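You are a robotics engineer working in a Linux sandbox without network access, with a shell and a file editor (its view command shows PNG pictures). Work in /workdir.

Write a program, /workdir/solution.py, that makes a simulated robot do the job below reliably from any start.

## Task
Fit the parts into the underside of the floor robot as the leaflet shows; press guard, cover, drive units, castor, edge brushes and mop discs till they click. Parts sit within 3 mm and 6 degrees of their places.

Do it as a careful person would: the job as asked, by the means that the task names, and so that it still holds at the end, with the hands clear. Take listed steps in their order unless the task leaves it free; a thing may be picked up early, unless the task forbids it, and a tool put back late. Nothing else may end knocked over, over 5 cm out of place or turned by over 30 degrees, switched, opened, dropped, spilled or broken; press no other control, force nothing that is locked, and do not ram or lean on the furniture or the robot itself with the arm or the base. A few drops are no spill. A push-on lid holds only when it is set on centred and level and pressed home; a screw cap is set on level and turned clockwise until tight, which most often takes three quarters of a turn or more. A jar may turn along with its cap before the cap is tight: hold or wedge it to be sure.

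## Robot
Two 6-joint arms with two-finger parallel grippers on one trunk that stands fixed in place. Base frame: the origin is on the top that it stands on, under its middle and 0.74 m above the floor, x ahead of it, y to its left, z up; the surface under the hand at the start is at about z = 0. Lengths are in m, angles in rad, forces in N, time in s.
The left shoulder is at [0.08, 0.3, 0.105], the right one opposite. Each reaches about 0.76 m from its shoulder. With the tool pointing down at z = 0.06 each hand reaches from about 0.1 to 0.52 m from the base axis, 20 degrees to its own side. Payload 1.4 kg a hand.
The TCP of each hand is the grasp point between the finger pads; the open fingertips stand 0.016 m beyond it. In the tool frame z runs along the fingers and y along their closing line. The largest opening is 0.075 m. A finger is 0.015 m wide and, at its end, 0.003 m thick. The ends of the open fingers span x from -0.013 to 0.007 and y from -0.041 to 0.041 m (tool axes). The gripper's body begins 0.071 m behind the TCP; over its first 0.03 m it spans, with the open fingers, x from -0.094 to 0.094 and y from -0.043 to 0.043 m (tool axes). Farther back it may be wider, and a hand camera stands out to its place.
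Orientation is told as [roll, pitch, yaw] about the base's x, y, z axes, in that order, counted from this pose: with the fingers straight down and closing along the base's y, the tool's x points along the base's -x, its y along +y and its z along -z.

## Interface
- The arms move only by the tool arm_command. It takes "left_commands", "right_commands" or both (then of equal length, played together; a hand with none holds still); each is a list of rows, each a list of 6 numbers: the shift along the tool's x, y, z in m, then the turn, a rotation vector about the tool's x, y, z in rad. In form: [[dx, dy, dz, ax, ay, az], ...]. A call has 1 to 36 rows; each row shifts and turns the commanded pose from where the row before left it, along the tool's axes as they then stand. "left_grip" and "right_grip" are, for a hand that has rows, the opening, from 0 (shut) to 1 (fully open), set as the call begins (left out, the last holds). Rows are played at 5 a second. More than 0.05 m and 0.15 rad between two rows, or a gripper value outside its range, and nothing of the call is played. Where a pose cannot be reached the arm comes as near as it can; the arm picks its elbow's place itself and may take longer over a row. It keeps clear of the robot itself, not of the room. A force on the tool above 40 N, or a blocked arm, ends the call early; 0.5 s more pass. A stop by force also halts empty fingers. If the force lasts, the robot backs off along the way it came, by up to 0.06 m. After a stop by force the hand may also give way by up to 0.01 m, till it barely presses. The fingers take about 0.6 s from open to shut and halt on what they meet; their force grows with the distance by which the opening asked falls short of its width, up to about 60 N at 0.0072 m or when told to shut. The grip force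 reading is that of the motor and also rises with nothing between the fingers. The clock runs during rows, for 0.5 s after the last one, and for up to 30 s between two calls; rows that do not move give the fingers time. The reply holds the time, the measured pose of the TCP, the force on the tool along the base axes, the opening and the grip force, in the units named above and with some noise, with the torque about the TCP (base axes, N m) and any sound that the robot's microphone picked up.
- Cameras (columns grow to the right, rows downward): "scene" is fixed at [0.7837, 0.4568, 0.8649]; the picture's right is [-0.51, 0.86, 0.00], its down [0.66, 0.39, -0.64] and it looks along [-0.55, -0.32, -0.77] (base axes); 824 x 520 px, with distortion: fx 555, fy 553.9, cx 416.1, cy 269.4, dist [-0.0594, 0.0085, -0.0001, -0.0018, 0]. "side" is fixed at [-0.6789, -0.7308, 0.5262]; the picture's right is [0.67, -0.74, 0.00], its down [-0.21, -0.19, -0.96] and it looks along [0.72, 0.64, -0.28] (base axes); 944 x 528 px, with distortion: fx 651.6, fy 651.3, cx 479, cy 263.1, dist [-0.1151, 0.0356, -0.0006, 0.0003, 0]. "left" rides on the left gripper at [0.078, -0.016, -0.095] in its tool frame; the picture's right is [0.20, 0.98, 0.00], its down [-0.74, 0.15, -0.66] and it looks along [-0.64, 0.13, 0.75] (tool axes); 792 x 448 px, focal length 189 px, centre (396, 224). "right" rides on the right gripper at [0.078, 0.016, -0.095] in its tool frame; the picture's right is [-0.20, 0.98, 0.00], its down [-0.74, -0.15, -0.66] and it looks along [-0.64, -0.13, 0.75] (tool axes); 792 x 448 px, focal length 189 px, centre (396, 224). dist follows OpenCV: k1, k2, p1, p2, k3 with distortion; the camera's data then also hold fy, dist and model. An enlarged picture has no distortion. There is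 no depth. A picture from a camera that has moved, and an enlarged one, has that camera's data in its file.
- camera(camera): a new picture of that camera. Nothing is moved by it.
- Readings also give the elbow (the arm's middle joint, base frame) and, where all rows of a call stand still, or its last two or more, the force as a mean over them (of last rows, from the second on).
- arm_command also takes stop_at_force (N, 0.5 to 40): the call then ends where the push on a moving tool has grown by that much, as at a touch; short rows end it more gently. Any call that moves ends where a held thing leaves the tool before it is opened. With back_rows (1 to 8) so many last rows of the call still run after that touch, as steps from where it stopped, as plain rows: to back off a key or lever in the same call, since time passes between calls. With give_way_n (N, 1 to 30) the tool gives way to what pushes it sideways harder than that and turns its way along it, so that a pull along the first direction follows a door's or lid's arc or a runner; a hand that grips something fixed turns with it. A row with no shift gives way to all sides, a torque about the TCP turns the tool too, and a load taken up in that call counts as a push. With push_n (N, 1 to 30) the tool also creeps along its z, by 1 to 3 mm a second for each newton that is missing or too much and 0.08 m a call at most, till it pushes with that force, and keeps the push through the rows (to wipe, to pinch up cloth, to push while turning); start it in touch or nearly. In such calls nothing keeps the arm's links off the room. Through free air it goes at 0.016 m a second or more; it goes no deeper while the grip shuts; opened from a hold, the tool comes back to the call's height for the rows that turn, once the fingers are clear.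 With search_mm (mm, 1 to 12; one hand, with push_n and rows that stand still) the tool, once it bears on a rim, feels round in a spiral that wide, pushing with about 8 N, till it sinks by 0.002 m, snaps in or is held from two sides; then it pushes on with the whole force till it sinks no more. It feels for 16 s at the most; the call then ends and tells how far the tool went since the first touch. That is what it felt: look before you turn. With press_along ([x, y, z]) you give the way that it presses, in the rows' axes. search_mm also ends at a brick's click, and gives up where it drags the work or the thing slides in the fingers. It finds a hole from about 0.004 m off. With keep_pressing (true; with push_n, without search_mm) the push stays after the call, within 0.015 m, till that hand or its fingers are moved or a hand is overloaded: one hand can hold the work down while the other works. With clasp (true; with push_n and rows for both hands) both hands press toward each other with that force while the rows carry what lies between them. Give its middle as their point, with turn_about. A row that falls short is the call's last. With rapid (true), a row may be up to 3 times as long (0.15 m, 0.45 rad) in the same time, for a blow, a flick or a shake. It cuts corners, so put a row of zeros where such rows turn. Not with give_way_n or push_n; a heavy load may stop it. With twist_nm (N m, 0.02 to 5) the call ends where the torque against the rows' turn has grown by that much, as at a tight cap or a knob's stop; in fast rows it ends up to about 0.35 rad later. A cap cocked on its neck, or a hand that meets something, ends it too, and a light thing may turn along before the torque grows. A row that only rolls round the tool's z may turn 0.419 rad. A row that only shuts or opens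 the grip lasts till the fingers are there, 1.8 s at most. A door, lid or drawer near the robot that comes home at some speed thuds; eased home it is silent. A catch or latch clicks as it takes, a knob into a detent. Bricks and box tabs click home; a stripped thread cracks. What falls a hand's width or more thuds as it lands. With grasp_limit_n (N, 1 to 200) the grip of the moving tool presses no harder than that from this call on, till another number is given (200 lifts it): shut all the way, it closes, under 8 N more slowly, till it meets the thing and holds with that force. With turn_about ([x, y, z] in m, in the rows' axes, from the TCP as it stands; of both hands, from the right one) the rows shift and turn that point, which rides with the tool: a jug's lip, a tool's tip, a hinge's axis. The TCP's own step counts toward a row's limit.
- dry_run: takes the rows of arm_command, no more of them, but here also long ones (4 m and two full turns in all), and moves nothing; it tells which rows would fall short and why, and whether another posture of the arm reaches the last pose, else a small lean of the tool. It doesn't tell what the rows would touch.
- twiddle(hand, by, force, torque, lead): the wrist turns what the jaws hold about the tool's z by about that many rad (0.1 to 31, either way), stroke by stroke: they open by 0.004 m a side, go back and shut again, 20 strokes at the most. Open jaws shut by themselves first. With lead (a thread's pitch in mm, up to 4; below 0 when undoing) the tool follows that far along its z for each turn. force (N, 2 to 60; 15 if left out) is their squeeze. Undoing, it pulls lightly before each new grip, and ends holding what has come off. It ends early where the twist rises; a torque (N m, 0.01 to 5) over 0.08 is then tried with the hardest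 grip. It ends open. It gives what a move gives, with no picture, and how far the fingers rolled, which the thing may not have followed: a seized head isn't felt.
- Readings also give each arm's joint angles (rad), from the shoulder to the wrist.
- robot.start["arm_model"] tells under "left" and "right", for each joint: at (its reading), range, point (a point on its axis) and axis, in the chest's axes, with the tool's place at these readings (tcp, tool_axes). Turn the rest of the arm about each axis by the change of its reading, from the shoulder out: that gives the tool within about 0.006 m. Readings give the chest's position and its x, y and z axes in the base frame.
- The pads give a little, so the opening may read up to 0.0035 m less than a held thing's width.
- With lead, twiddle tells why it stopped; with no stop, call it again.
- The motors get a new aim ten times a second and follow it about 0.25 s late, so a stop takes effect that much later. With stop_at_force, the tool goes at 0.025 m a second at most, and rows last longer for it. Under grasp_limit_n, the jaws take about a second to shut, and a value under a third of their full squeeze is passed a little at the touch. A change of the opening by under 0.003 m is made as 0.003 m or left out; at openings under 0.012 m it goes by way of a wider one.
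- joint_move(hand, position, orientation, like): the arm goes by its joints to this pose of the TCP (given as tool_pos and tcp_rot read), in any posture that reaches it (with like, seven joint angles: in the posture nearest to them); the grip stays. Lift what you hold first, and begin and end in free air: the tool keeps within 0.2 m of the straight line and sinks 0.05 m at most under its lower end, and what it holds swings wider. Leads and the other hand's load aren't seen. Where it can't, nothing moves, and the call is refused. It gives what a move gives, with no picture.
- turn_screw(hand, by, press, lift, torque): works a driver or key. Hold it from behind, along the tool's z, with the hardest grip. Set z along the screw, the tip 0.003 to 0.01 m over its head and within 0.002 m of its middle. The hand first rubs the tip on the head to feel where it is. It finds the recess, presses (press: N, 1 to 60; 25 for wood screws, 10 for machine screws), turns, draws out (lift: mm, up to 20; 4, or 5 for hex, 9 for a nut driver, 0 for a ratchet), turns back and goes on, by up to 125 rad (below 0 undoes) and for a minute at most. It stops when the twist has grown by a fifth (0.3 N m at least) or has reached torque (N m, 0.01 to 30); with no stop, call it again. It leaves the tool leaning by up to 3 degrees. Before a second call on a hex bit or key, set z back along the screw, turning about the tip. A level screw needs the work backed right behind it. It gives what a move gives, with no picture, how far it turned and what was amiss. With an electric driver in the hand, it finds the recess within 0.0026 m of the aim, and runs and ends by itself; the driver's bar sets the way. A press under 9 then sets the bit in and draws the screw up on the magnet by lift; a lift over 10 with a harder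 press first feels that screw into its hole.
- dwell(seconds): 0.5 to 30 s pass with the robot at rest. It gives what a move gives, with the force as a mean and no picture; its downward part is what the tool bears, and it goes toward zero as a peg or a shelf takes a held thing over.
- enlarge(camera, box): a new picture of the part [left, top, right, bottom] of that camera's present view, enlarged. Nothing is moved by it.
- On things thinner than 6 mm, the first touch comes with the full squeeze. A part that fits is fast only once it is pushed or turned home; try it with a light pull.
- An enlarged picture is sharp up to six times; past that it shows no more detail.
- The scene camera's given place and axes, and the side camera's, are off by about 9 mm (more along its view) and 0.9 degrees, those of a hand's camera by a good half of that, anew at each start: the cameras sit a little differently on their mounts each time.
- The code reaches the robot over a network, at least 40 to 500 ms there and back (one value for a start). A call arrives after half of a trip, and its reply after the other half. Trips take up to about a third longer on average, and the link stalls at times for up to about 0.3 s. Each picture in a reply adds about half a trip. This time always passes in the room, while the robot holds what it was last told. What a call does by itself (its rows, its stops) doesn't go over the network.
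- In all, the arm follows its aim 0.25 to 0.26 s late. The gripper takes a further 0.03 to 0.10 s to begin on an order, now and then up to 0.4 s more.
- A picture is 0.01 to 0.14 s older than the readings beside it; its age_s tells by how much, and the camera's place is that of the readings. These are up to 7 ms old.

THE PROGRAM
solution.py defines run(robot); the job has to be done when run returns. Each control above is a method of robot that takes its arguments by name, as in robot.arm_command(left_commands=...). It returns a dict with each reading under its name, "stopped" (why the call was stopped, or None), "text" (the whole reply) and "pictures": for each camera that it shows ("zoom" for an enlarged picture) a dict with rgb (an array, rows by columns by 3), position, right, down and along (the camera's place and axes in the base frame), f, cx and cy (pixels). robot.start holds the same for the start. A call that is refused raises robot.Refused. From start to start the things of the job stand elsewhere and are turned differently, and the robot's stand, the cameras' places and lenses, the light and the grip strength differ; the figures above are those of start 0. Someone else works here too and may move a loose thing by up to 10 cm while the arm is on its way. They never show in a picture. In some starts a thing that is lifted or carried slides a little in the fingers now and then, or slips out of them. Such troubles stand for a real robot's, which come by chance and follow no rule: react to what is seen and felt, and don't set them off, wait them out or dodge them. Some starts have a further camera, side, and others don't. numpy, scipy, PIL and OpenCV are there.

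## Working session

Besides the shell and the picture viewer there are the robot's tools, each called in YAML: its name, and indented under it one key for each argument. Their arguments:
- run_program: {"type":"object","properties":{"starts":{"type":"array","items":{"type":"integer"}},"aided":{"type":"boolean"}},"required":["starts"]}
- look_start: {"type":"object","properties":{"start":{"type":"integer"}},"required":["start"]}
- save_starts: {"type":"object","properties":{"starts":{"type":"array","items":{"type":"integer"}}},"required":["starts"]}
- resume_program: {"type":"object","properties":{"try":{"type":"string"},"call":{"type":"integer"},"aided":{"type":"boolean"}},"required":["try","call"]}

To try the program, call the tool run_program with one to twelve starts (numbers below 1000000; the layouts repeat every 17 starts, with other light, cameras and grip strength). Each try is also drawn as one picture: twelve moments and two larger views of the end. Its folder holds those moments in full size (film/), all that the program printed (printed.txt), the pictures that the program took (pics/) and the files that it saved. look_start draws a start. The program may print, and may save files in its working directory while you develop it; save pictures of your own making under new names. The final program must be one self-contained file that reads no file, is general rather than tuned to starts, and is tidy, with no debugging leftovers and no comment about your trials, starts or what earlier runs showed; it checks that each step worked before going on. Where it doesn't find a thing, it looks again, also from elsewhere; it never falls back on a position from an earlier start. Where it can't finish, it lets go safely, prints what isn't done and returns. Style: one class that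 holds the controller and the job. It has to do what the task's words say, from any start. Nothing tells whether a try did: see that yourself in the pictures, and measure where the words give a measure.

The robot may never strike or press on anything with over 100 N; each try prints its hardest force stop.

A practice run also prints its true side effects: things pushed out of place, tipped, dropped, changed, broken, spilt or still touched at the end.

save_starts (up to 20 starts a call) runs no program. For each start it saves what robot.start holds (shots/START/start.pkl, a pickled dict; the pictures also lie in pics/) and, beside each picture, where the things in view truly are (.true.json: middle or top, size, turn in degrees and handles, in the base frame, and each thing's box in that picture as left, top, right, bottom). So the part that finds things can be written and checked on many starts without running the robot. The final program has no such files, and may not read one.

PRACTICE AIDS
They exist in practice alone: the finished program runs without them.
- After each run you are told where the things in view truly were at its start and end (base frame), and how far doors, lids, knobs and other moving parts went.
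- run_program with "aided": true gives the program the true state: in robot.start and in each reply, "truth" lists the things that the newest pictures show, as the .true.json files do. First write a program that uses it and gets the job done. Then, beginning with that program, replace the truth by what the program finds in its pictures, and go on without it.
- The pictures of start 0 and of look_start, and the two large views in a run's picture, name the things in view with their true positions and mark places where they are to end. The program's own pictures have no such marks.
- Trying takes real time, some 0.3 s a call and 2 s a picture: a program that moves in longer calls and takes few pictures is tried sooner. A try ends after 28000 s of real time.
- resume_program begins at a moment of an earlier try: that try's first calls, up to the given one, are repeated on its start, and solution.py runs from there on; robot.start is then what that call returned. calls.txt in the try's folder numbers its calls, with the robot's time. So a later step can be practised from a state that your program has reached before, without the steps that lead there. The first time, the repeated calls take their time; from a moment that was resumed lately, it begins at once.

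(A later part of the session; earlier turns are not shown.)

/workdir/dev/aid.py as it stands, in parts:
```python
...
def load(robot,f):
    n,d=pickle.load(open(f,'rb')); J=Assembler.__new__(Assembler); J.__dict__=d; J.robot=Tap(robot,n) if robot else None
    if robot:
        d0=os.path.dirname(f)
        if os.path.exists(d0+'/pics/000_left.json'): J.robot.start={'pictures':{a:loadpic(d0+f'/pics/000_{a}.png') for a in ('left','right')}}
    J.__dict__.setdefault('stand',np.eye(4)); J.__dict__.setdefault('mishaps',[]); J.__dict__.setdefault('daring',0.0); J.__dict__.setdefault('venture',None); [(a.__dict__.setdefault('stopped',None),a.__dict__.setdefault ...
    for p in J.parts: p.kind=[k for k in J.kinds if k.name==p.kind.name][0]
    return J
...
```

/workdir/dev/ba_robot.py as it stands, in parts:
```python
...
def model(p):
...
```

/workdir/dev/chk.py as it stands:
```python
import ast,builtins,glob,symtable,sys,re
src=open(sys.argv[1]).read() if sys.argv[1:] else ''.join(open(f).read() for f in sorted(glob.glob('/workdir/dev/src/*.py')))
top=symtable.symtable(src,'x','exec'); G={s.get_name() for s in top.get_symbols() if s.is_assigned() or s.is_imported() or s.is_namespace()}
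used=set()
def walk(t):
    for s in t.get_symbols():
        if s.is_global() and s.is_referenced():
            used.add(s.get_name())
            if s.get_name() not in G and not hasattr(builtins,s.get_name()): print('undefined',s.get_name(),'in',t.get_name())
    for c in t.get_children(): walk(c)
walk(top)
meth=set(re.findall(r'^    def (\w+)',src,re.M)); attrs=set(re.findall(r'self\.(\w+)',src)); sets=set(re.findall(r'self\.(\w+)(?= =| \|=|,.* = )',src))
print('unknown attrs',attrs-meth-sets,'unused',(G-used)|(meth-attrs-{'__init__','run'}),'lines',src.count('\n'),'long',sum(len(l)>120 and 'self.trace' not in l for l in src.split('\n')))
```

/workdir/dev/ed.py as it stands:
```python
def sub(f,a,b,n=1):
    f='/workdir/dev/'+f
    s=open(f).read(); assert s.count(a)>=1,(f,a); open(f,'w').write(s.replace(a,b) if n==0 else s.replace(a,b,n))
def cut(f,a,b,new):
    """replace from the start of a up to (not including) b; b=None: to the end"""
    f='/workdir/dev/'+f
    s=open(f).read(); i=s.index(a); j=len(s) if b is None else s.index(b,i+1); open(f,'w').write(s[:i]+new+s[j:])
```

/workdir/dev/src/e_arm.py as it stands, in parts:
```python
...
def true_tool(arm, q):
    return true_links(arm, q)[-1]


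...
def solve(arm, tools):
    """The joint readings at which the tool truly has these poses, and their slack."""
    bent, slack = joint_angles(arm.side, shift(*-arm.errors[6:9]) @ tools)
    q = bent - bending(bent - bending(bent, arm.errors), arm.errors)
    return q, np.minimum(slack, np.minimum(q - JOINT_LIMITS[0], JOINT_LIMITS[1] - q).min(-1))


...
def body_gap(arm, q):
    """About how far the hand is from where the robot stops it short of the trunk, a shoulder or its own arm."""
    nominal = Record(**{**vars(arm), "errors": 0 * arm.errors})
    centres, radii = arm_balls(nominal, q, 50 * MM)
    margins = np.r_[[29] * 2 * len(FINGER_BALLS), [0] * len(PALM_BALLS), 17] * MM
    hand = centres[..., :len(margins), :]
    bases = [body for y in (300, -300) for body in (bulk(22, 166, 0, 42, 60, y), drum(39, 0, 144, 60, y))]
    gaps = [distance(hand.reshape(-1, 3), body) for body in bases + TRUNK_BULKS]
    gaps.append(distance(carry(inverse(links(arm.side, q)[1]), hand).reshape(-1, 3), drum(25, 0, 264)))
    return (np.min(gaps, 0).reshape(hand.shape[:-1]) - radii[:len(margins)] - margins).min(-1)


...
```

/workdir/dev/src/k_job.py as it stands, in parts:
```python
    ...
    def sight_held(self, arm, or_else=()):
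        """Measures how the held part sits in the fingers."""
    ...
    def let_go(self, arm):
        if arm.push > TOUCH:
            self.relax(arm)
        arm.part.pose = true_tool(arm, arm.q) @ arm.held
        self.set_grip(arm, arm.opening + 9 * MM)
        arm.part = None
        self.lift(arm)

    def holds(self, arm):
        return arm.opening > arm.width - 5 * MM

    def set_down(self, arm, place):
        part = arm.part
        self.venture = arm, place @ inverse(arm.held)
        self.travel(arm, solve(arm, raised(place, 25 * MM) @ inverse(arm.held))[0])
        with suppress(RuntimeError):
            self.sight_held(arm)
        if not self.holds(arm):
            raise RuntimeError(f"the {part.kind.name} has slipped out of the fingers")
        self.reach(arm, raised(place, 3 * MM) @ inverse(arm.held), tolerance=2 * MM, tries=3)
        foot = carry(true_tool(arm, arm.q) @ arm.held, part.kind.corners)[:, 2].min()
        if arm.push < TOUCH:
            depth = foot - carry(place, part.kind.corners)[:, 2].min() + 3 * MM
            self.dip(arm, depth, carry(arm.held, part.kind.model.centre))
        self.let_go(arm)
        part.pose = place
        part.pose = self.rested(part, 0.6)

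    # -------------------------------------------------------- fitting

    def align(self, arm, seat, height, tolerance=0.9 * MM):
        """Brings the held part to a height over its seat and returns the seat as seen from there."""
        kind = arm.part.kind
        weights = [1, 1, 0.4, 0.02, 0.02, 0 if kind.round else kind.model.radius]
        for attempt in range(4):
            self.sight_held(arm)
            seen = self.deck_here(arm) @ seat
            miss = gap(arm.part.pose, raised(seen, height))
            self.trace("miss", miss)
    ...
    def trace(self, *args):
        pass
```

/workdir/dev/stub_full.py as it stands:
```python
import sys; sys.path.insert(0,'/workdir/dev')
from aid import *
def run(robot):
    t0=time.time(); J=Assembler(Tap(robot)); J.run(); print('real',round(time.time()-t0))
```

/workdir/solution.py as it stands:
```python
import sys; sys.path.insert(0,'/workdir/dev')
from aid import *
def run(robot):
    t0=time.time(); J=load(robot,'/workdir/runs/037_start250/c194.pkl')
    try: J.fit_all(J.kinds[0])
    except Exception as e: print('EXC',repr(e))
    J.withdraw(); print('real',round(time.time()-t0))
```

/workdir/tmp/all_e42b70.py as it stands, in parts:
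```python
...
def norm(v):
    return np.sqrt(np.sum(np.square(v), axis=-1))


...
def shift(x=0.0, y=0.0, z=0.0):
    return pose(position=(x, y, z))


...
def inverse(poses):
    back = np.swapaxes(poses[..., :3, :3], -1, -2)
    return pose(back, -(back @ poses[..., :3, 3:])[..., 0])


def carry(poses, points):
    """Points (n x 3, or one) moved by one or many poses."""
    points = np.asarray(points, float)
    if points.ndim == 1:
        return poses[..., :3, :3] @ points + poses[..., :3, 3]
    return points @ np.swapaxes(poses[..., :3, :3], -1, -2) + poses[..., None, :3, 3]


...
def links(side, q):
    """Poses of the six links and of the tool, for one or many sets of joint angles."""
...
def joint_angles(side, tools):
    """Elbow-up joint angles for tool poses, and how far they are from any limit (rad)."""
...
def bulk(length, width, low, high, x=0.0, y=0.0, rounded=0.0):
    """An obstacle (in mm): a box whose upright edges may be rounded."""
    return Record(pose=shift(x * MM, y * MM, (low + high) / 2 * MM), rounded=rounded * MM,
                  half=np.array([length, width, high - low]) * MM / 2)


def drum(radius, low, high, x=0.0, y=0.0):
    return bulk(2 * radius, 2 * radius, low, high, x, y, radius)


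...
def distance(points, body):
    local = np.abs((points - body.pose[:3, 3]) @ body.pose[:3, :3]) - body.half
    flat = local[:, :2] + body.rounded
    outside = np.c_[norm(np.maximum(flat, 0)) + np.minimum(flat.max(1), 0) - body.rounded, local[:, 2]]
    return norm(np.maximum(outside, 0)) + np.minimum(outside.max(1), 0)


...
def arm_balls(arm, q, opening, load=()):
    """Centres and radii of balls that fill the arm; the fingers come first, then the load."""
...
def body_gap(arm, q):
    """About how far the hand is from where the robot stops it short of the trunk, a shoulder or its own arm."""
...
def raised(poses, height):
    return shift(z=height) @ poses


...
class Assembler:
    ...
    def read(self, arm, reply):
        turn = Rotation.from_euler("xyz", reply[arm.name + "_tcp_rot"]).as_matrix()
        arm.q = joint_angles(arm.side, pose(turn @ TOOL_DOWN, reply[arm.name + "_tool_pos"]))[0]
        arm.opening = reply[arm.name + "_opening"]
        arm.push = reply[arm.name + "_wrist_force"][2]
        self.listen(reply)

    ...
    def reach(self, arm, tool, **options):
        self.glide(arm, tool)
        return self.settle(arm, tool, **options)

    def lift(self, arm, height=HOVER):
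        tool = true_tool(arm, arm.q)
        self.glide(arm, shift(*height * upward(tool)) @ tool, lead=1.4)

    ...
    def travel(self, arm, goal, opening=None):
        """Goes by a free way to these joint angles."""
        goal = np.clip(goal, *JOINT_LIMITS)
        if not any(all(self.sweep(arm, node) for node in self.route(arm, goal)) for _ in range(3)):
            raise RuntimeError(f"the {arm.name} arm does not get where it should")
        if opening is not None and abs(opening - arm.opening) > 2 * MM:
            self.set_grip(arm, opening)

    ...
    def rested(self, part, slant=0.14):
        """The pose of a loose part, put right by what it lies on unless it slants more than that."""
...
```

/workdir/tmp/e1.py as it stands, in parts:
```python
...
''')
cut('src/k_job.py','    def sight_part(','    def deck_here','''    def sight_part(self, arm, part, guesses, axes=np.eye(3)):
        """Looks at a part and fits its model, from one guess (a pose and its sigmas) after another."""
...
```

```bash
cd /workdir; grep -B3 "TROUBLE" runs/035_start232/log.txt | cut -c1-200; cd dev; cat > t.py <<'EOF'
from aid import *
import re
for run,cs_,a in (('../runs/035_start232',(237,287,310,360),0),('../runs/038_start250',(241,263,283,303),1)):
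  L={int(l.split()[0]):l for l in open(run+'/log.txt') if l[0].isdigit()}
  for c in cs_:
    z=float(L[c-1].split(' z ')[1].split()[0])
    J=load(None,f'{run}/c{c}.pkl'); arm=J.arms[a]
    nominal=Record(**{**vars(arm),'errors':0*arm.errors})
    T=links(arm.side,arm.q)[-1]; T=shift(z=z*1e-3-T[2,3])@T
    q=joint_angles(arm.side,T)[0]
    cs,r=arm_balls(nominal,q,0.043)
    print(c,q.round(2),'gap',(body_gap(arm,q)*1e3).round(1), 'tcp',(T[:3,3]*1e3).round(),'z',T[:3,2].round(2),'y',T[:3,1].round(2))
    y=-300*arm.side
    for nm,b in zip(['plate','base'],(bulk(22,166,0,42,60,y),drum(39,0,144,60,y))):
        d=distance(cs,b)-r
        for k in np.argsort(d)[:2]: print('   ',nm,k,(d[k]*1e3).round(),(cs[k]*1e3).round(),r[k])
EOF
python t.py
```

```text
235 arm_command left_commands=9 z 88.0 F [0.0, 0.5, 0.7] op 0.0473 0.0  left hand out of reach, approached as far as the arm can: row 1 (row 1: the arm would meet the robot's body; short by 0.012 m an
236 arm_command left_commands=3 z 87.9 F [0.1, 0.3, 0.6] op 0.0473 0.0  left hand out of reach, approached as far as the arm can: row 1 (row 1: the arm would meet the robot's body; short by 0.026 m an
237 arm_command left_commands=7 z 105.7 F [-0.4, 2.4, -1.5] op 0.0473 0.0  
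>> 237 TROUBLE the fingers do not get around the brush roller
--
285 arm_command left_commands=9 z 84.0 F [0.0, -0.3, 0.5] op 0.0471 0.1  left hand out of reach, approached as far as the arm can: row 2 (row 2: the arm would meet the robot's body; short by 0.005 m a
286 arm_command left_commands=3 z 83.9 F [-0.8, -0.6, 0.3] op 0.0471 0.0  left hand out of reach, approached as far as the arm can: row 1 (row 1: the arm would meet the robot's body; short by 0.022 m 
287 arm_command left_commands=7 z 104.7 F [-1.2, 4.3, -1.6] op 0.0471 0.0  
>> 287 TROUBLE the fingers do not get around the brush roller
--
308 arm_command left_commands=9 z 87.4 F [0.4, 0.7, 1.3] op 0.0471 0.0  left hand out of reach, approached as far as the arm can: row 1 (row 1: the arm would meet the robot's body; short by 0.014 m an
309 arm_command left_commands=3 z 87.2 F [-0.4, 0.2, 0.7] op 0.0471 0.1  left hand out of reach, approached as far as the arm can: row 1 (row 1: the arm would meet the robot's body; short by 0.027 m a
310 arm_command left_commands=7 z 109.3 F [0.5, 1.3, -0.7] op 0.0471 0.1  
>> 310 TROUBLE the fingers do not get around the brush roller
--
358 arm_command left_commands=10 z 81.0 F [0.0, -1.8, -0.4] op 0.0468 0.1  left hand out of reach, approached as far as the arm can: row 2 (row 2: the arm would meet the robot's body; short by 0.003 m
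359 arm_command left_commands=3 z 80.5 F [0.7, -1.7, 0.8] op 0.0468 0.0  left hand out of reach, approached as far as the arm can: row 1 (row 1: the arm would meet the robot's body; short by 0.021 m a
360 arm_command left_commands=7 z 94.6 F [-0.6, 3.4, -1.9] op 0.0468 0.0  
>> 360 TROUBLE the fingers do not get around the brush roller
237 [1.47 0.5  1.41 0.62 1.61 0.05] gap 6.1 tcp [ 117. -196.   88.] z [ 0.1  -0.56 -0.82] y [0.99 0.17 0.01]
    plate 34 40.0 [  96. -205.   74.] 0.0015392857142857142
    plate 33 42.0 [  96. -208.   76.] 0.0015392857142857142
    base 56 37.0 [  87. -219.  157.] 0.011828947368421053
    base 60 38.0 [  88. -227.  176.] 0.0125
287 [1.45 0.68 1.09 0.93 1.59 0.05] gap -6.1 tcp [ 123. -197.   84.] z [ 0.08 -0.42 -0.9 ] y [ 0.98  0.18 -0.  ]
    plate 34 41.0 [ 101. -204.   69.] 0.0015392857142857142
    plate 33 42.0 [ 102. -208.   71.] 0.0015392857142857142
    base 60 25.0 [  98. -243.  167.] 0.0125
    base 56 27.0 [  96. -231.  149.] 0.011828947368421053
310 [1.46 0.49 1.43 0.62 1.6  0.05] gap 9.6 tcp [ 118. -192.   87.] z [ 0.09 -0.56 -0.82] y [ 0.99  0.17 -0.  ]
    plate 34 42.0 [  97. -201.   73.] 0.0015392857142857142
    plate 33 43.0 [  97. -204.   75.] 0.0015392857142857142
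    base 56 40.0 [  89. -215.  156.] 0.011828947368421053
    base 60 41.0 [  90. -224.  176.] 0.0125
360 [1.44 0.68 1.11 0.93 1.59 0.05] gap -6.1 tcp [ 124. -194.   80.] z [ 0.07 -0.41 -0.91] y [ 0.98  0.18 -0.01]
    plate 34 41.0 [ 101. -200.   66.] 0.0015392857142857142
    plate 33 41.0 [ 102. -204.   68.] 0.0015392857142857142
    base 60 25.0 [  98. -240.  163.] 0.0125
    base 56 30.0 [  96. -228.  146.] 0.011828947368421053
241 [1.17 0.8  1.25 1.   0.86 0.6 ] gap 15.6 tcp [111. 152.  46.] z [-0.57  0.33 -0.75] y [-0.38  0.71  0.6 ]
    plate 0 47.0 [ 97. 176.  47.] 0.0015392857142857142
    plate 1 48.0 [ 94. 174.  48.] 0.0015392857142857142
    base 0 89.0 [ 97. 176.  47.] 0.0015392857142857142
    base 3 89.0 [101. 177.  50.] 0.0019571428571428574
263 [1.22 0.54 1.64 0.56 1.06 0.79] gap 14.2 tcp [110. 153.  40.] z [-0.34  0.49 -0.8 ] y [-0.4  0.7  0.6]
    plate 1 46.0 [ 96. 177.  42.] 0.0015392857142857142
    plate 2 46.0 [ 93. 175.  42.] 0.0015392857142857142
    base 0 87.0 [100. 179.  42.] 0.0015392857142857142
    base 1 88.0 [ 96. 177.  42.] 0.0015392857142857142
283 [1.29 0.37 1.92 0.24 1.28 0.92] gap -1.0 tcp [107. 151.  37.] z [-0.12  0.61 -0.78] y [-0.4   0.69  0.6 ]
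    plate 2 46.0 [ 93. 174.  39.] 0.0015392857142857142
    plate 1 47.0 [ 97. 176.  39.] 0.0015392857142857142
    base 0 88.0 [100. 178.  40.] 0.0015392857142857142
    base 1 89.0 [ 97. 176.  39.] 0.0015392857142857142
303 [1.17 0.8  1.24 1.   0.86 0.59] gap 15.8 tcp [112. 153.  46.] z [-0.57  0.33 -0.75] y [-0.38  0.7   0.6 ]
    plate 0 47.0 [ 98. 177.  47.] 0.0015392857142857142
    plate 1 48.0 [ 95. 174.  48.] 0.0015392857142857142
    base 0 89.0 [ 98. 177.  47.] 0.0015392857142857142
    base 3 89.0 [102. 177.  50.] 0.0019571428571428574
```

```bash
cd /workdir/dev; cat > e.py <<'EOF'
from ed import *
sub('src/e_arm.py','''    bases = [body for y in (300, -300) for body in (bulk(22, 166, 0, 42, 60, y), drum(39, 0, 144, 60, y))]
''','''    own = 300 * arm.side
    bases = [bulk(22, 166, 0, 42, 60, own), bulk(50, 192, 0, 54, 60, -own),
             drum(39, 0, 144, 60, own), drum(39, 0, 144, 60, -own)]
''')
cut('src/k_job.py','    def set_down(self, arm, place):','    # -------------------------------------------------------- fitting','''    def set_down(self, arm, place):
        part = arm.part

        def height():
            feet = (carry(at, part.kind.corners)[:, 2].min() for at in (true_tool(arm, arm.q) @ arm.held, place))
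            return np.subtract(*feet)

        self.venture = arm, place @ inverse(arm.held)
        self.travel(arm, solve(arm, raised(place, 25 * MM) @ inverse(arm.held))[0])
        with suppress(RuntimeError):
            self.sight_held(arm)
        if not self.holds(arm):
            raise RuntimeError(f"the {part.kind.name} has slipped out of the fingers")
        self.reach(arm, raised(place, 3 * MM) @ inverse(arm.held), tolerance=2 * MM, tries=3)
        if arm.push < TOUCH:
            self.dip(arm, height() + 3 * MM, carry(arm.held, part.kind.model.centre))
        if height() > 8 * MM and place is not arm.origin:
            self.lift(arm)
            for other in self.parts:
                if other is not part and other.seat is None and norm((other.pose - place)[:2, 3]) < 0.18:
                    other.last, other.pose = other.pose, None
            raise RuntimeError(f"something lies where the {part.kind.name} was to be set down")
        self.let_go(arm)
        part.pose = place
        part.pose = self.rested(part, 0.6)

''')
EOF
python e.py; cat ed.py; sed -n '/def set_down/,/def align/p' src/k_job.py
```

```text
def sub(f,a,b,n=1):
    f='/workdir/dev/'+f
    s=open(f).read(); assert s.count(a)>=1,(f,a); open(f,'w').write(s.replace(a,b) if n==0 else s.replace(a,b,n))
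def cut(f,a,b,new):
    """replace from the start of a up to (not including) b; b=None: to the end"""
    f='/workdir/dev/'+f
    s=open(f).read(); i=s.index(a); j=len(s) if b is None else s.index(b,i+1); open(f,'w').write(s[:i]+new+s[j:])
    def set_down(self, arm, place):
        part = arm.part

        def height():
            feet = (carry(at, part.kind.corners)[:, 2].min() for at in (true_tool(arm, arm.q) @ arm.held, place))
            return np.subtract(*feet)

        self.venture = arm, place @ inverse(arm.held)
        self.travel(arm, solve(arm, raised(place, 25 * MM) @ inverse(arm.held))[0])
        with suppress(RuntimeError):
            self.sight_held(arm)
        if not self.holds(arm):
            raise RuntimeError(f"the {part.kind.name} has slipped out of the fingers")
        self.reach(arm, raised(place, 3 * MM) @ inverse(arm.held), tolerance=2 * MM, tries=3)
        if arm.push < TOUCH:
            self.dip(arm, height() + 3 * MM, carry(arm.held, part.kind.model.centre))
        if height() > 8 * MM and place is not arm.origin:
            self.lift(arm)
            for other in self.parts:
                if other is not part and other.seat is None and norm((other.pose - place)[:2, 3]) < 0.18:
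                    other.last, other.pose = other.pose, None
            raise RuntimeError(f"something lies where the {part.kind.name} was to be set down")
        self.let_go(arm)
        part.pose = place
        part.pose = self.rested(part, 0.6)

    # -------------------------------------------------------- fitting

    def align(self, arm, seat, height, tolerance=0.9 * MM):
```

```bash
cd /workdir/dev; cat > e.py <<'EOF'
from ed import *
sub('src/k_job.py','''        if height() > 8 * MM and place is not arm.origin:
''','''        self.trace("set down at", round(height() / MM, 1))
        if height() > 8 * MM and place is not arm.origin:
''')
EOF
python e.py; cat > slips.py <<'EOF'
import glob,re
n=0;runs=0
for f in sorted(glob.glob('/workdir/runs/0[23]*/log.txt')):
    L=open(f).read().split('\n'); runs+=1; part=''
    for i,l in enumerate(L):
        m=re.match(r'>> \d+ ([a-z ]+) (left|right) grip.*from \[(.*?)\] tilt (\d+)',l)
        if m: part=m.group(1); frm=m.group(3); t0=m.group(4)
        if 'left the tool' in l:
            z=l.split(' z ')[1].split()[0] if ' z ' in l else '?'
            nxt=[x for x in L[i:] if ' found '+part in x][:1]
            print(f.split('/')[3],part,'t',t0,'z',z,'from',' '.join(frm.split()),'->',' '.join(nxt[0].split('found '+part)[1].split()) if nxt else None); n+=1
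print(n,runs)
EOF
python slips.py
```

```text
025_start126 drive unit t 90 z 76.0 from 412. -421. 25. -> [ 410. -420. 25.] 90 0.69
025_start135 brush roller t 19 z 184.0 from 478. 91. 41. -> [227. -39. 15.] 1 0.57
026_start152 brush roller t 18 z 78.6 from 497. 104. 11. -> [497. 106. 7.] 9 0.57
028_start148 drive unit t 0 z 134.5 from 240. -40. 12. -> [240. -47. 10.] 3 0.6
028_start152 battery t 0 z 86.0 from 301. 42. 12. -> [307. 46. 11.] 2 0.67
028_start152 drive unit t 90 z 139.2 from 442. -437. 26. -> [ 427. -422. 26.] 90 0.78
028_start163 mop disc t 0 z 124.3 from 249. -557. 12. -> [ 289. -545. 11.] 1 0.7
029_start174 drive unit t 0 z 86.5 from 421. -80. 12. -> [419. -85. 10.] 3 0.64
029_start176 drive unit t 90 z 70.9 from 323. 427. 26. -> [270. 462. 12.] 0 0.67
033_start205 brush roller t 8 z 87.6 from 513. 187. 9. -> [533. 176. 4.] 5 0.57
033_start205 brush roller t 5 z 86.8 from 533. 176. 7. -> [536. 174. 4.] 5 0.59
033_start205 edge brush t 0 z 101.0 from 120. 120. 0. -> [157. 119. 2.] 12 0.7
033_start212 drive unit t 0 z 141.9 from 240. 40. 12. -> [237. 59. 24.] 90 0.64
033_start219 dust box t 0 z 91.6 from 327. -51. 12. -> [328. -54. 9.] 1 0.65
033_start219 dust box t 0 z 185.8 from 327. -54. 12. -> [356. -11. 4.] 16 0.58
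034_start223 brush roller t 0 z 147.1 from 460. 256. 12. -> [462. 224. 11.] 0 0.57
034_start223 drive unit t 0 z 154.5 from 240. 160. 12. -> [252. 191. 27.] 90 0.68
034_start230 drive unit t 90 z 141.3 from 240. -146. 26. -> [ 261. -140. 9.] 2 0.69
034_start234 drive unit t 90 z 84.5 from 368. -108. 26. -> [ 374. -107. 22.] 87 0.69
037_start250 brush roller t 0 z 77.2 from 120. 160. 0. -> [ 95. 193. 11.] 8 0.57
037_start261 battery t 0 z 90.5 from 310. 438. 12. -> [316. 444. 11.] 4 0.71
037_start261 castor t 0 z 244.3 from 210. 480. 12. -> [396. 392. 25.] 90 0.77
037_start271 drive unit t 0 z 129.7 from 240. -40. 12. -> [246. -40. 26.] 88 0.71
037_start271 drive unit t 90 z 84.0 from 246. -40. 26. -> [243. -39. 27.] 88 0.64
24 86
```

```bash
cd /workdir; python dev/chk.py; cat dev/regress.py; cd dev; (time timeout 500 python plantest.py 0 2 12) 2>&1 | tail -30
```

```text
unknown attrs set() unused {'section', 'misfit', 'Assembler'} lines 2020 long 0
from aid import *
import re,sys
def data(run):
    L=open(run+'/log.txt').read().split('\n')
    calls=[int(l.split()[0]) for l in L if l.split()[1:2]==['enlarge']]
    fs=sorted(glob.glob(run+'/pics/*_zoom.png'),key=lambda f:int(os.path.basename(f).split('_')[0]))
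    i=[i for i,l in enumerate(L) if l.startswith('checkpoint')][0]; J=load(None,f'{run}/{L[i].split()[1]}.pkl'); out=[]; pics=[]
    for l in L[i:]:
        if l.split()[1:2]==['enlarge']: pics.append(('right' in l,fs[calls.index(int(l.split()[0]))-len(calls)]))
        m=re.match(r'>> \d+ patch \d+ \[(.*?)\] (\d)',l)
        if m:
            if int(m.group(2)): out.append((np.array(m.group(1).split(),float),pics[-int(m.group(2)):]))
            pics=[]
        if ' found ' in l or len(out)>=12: break
    return J,out
for run in sorted(sum([glob.glob('/workdir/runs/'+a) for a in sys.argv[1:]],[])):
    n=int(run.split('start')[1]); J,D=data(run); P=J.parts; B=J.board; Lf=J.leaflet; adopt(J,all_truth(n)); TP=J.parts; J.parts=P; J.board=B; J.leaflet=Lf
    t0=time.time(); F=[]
    for i,(m,pics) in enumerate(D):
        vs=[view_of(J,J.arms[a],f,.075) for a,f in pics]
        for v in vs: v.blockers.append((J.deck_model.hulls,J.deck))
        m=min(J.patches(),key=lambda p:norm(p-m))
        J.recognise(J.patch_spots(m,False),vs,P,F)
    A=J.allot(P,F); out=[]
    for p in sorted(TP,key=lambda p:J.kinds.index(p.kind)):
        k=p.kind; g=[f for _,f in A if f.kind is k and norm(gap(f.pose,p.pose,k.model.centre)[:3])<.02]
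        out.append(f'{g[0].quality*100:.0f}' if g else k.name+':MISS')
    bad=sorted([(round(float(f.quality),2),f.kind.name[:9],any(f is g for _,g in A)) for f in F if not any(f.kind is p.kind and norm(gap(f.pose,p.pose,f.kind.model.centre)[:3])<.03 for p in TP)])[::-1][:2]
    print(n,f't{time.time()-t0:.0f} p{len(D)}',*out,bad,flush=True)
0 1 1 1 1 4 2 1 1 2 2 18 s [0.13 0.17 0.19]
2 1 1 1 1 4 3 1 1 2 2 19 s [0.08 0.19 0.2 ]
  rough 12 battery cover right w 46 [  0.    0.    1.    2.8 -20.4  12.7] 3.8 tooltilt 21 to [120. -80.   0.   0.   0.  60.]
12 2 1 1 2 4 3 1 1 2 2 34 s [0.19 0.23 0.27]

real	1m13.152s
user	1m11.775s
sys	0m1.268s
```

```bash
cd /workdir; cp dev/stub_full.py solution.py
```

```text
(no output)
```

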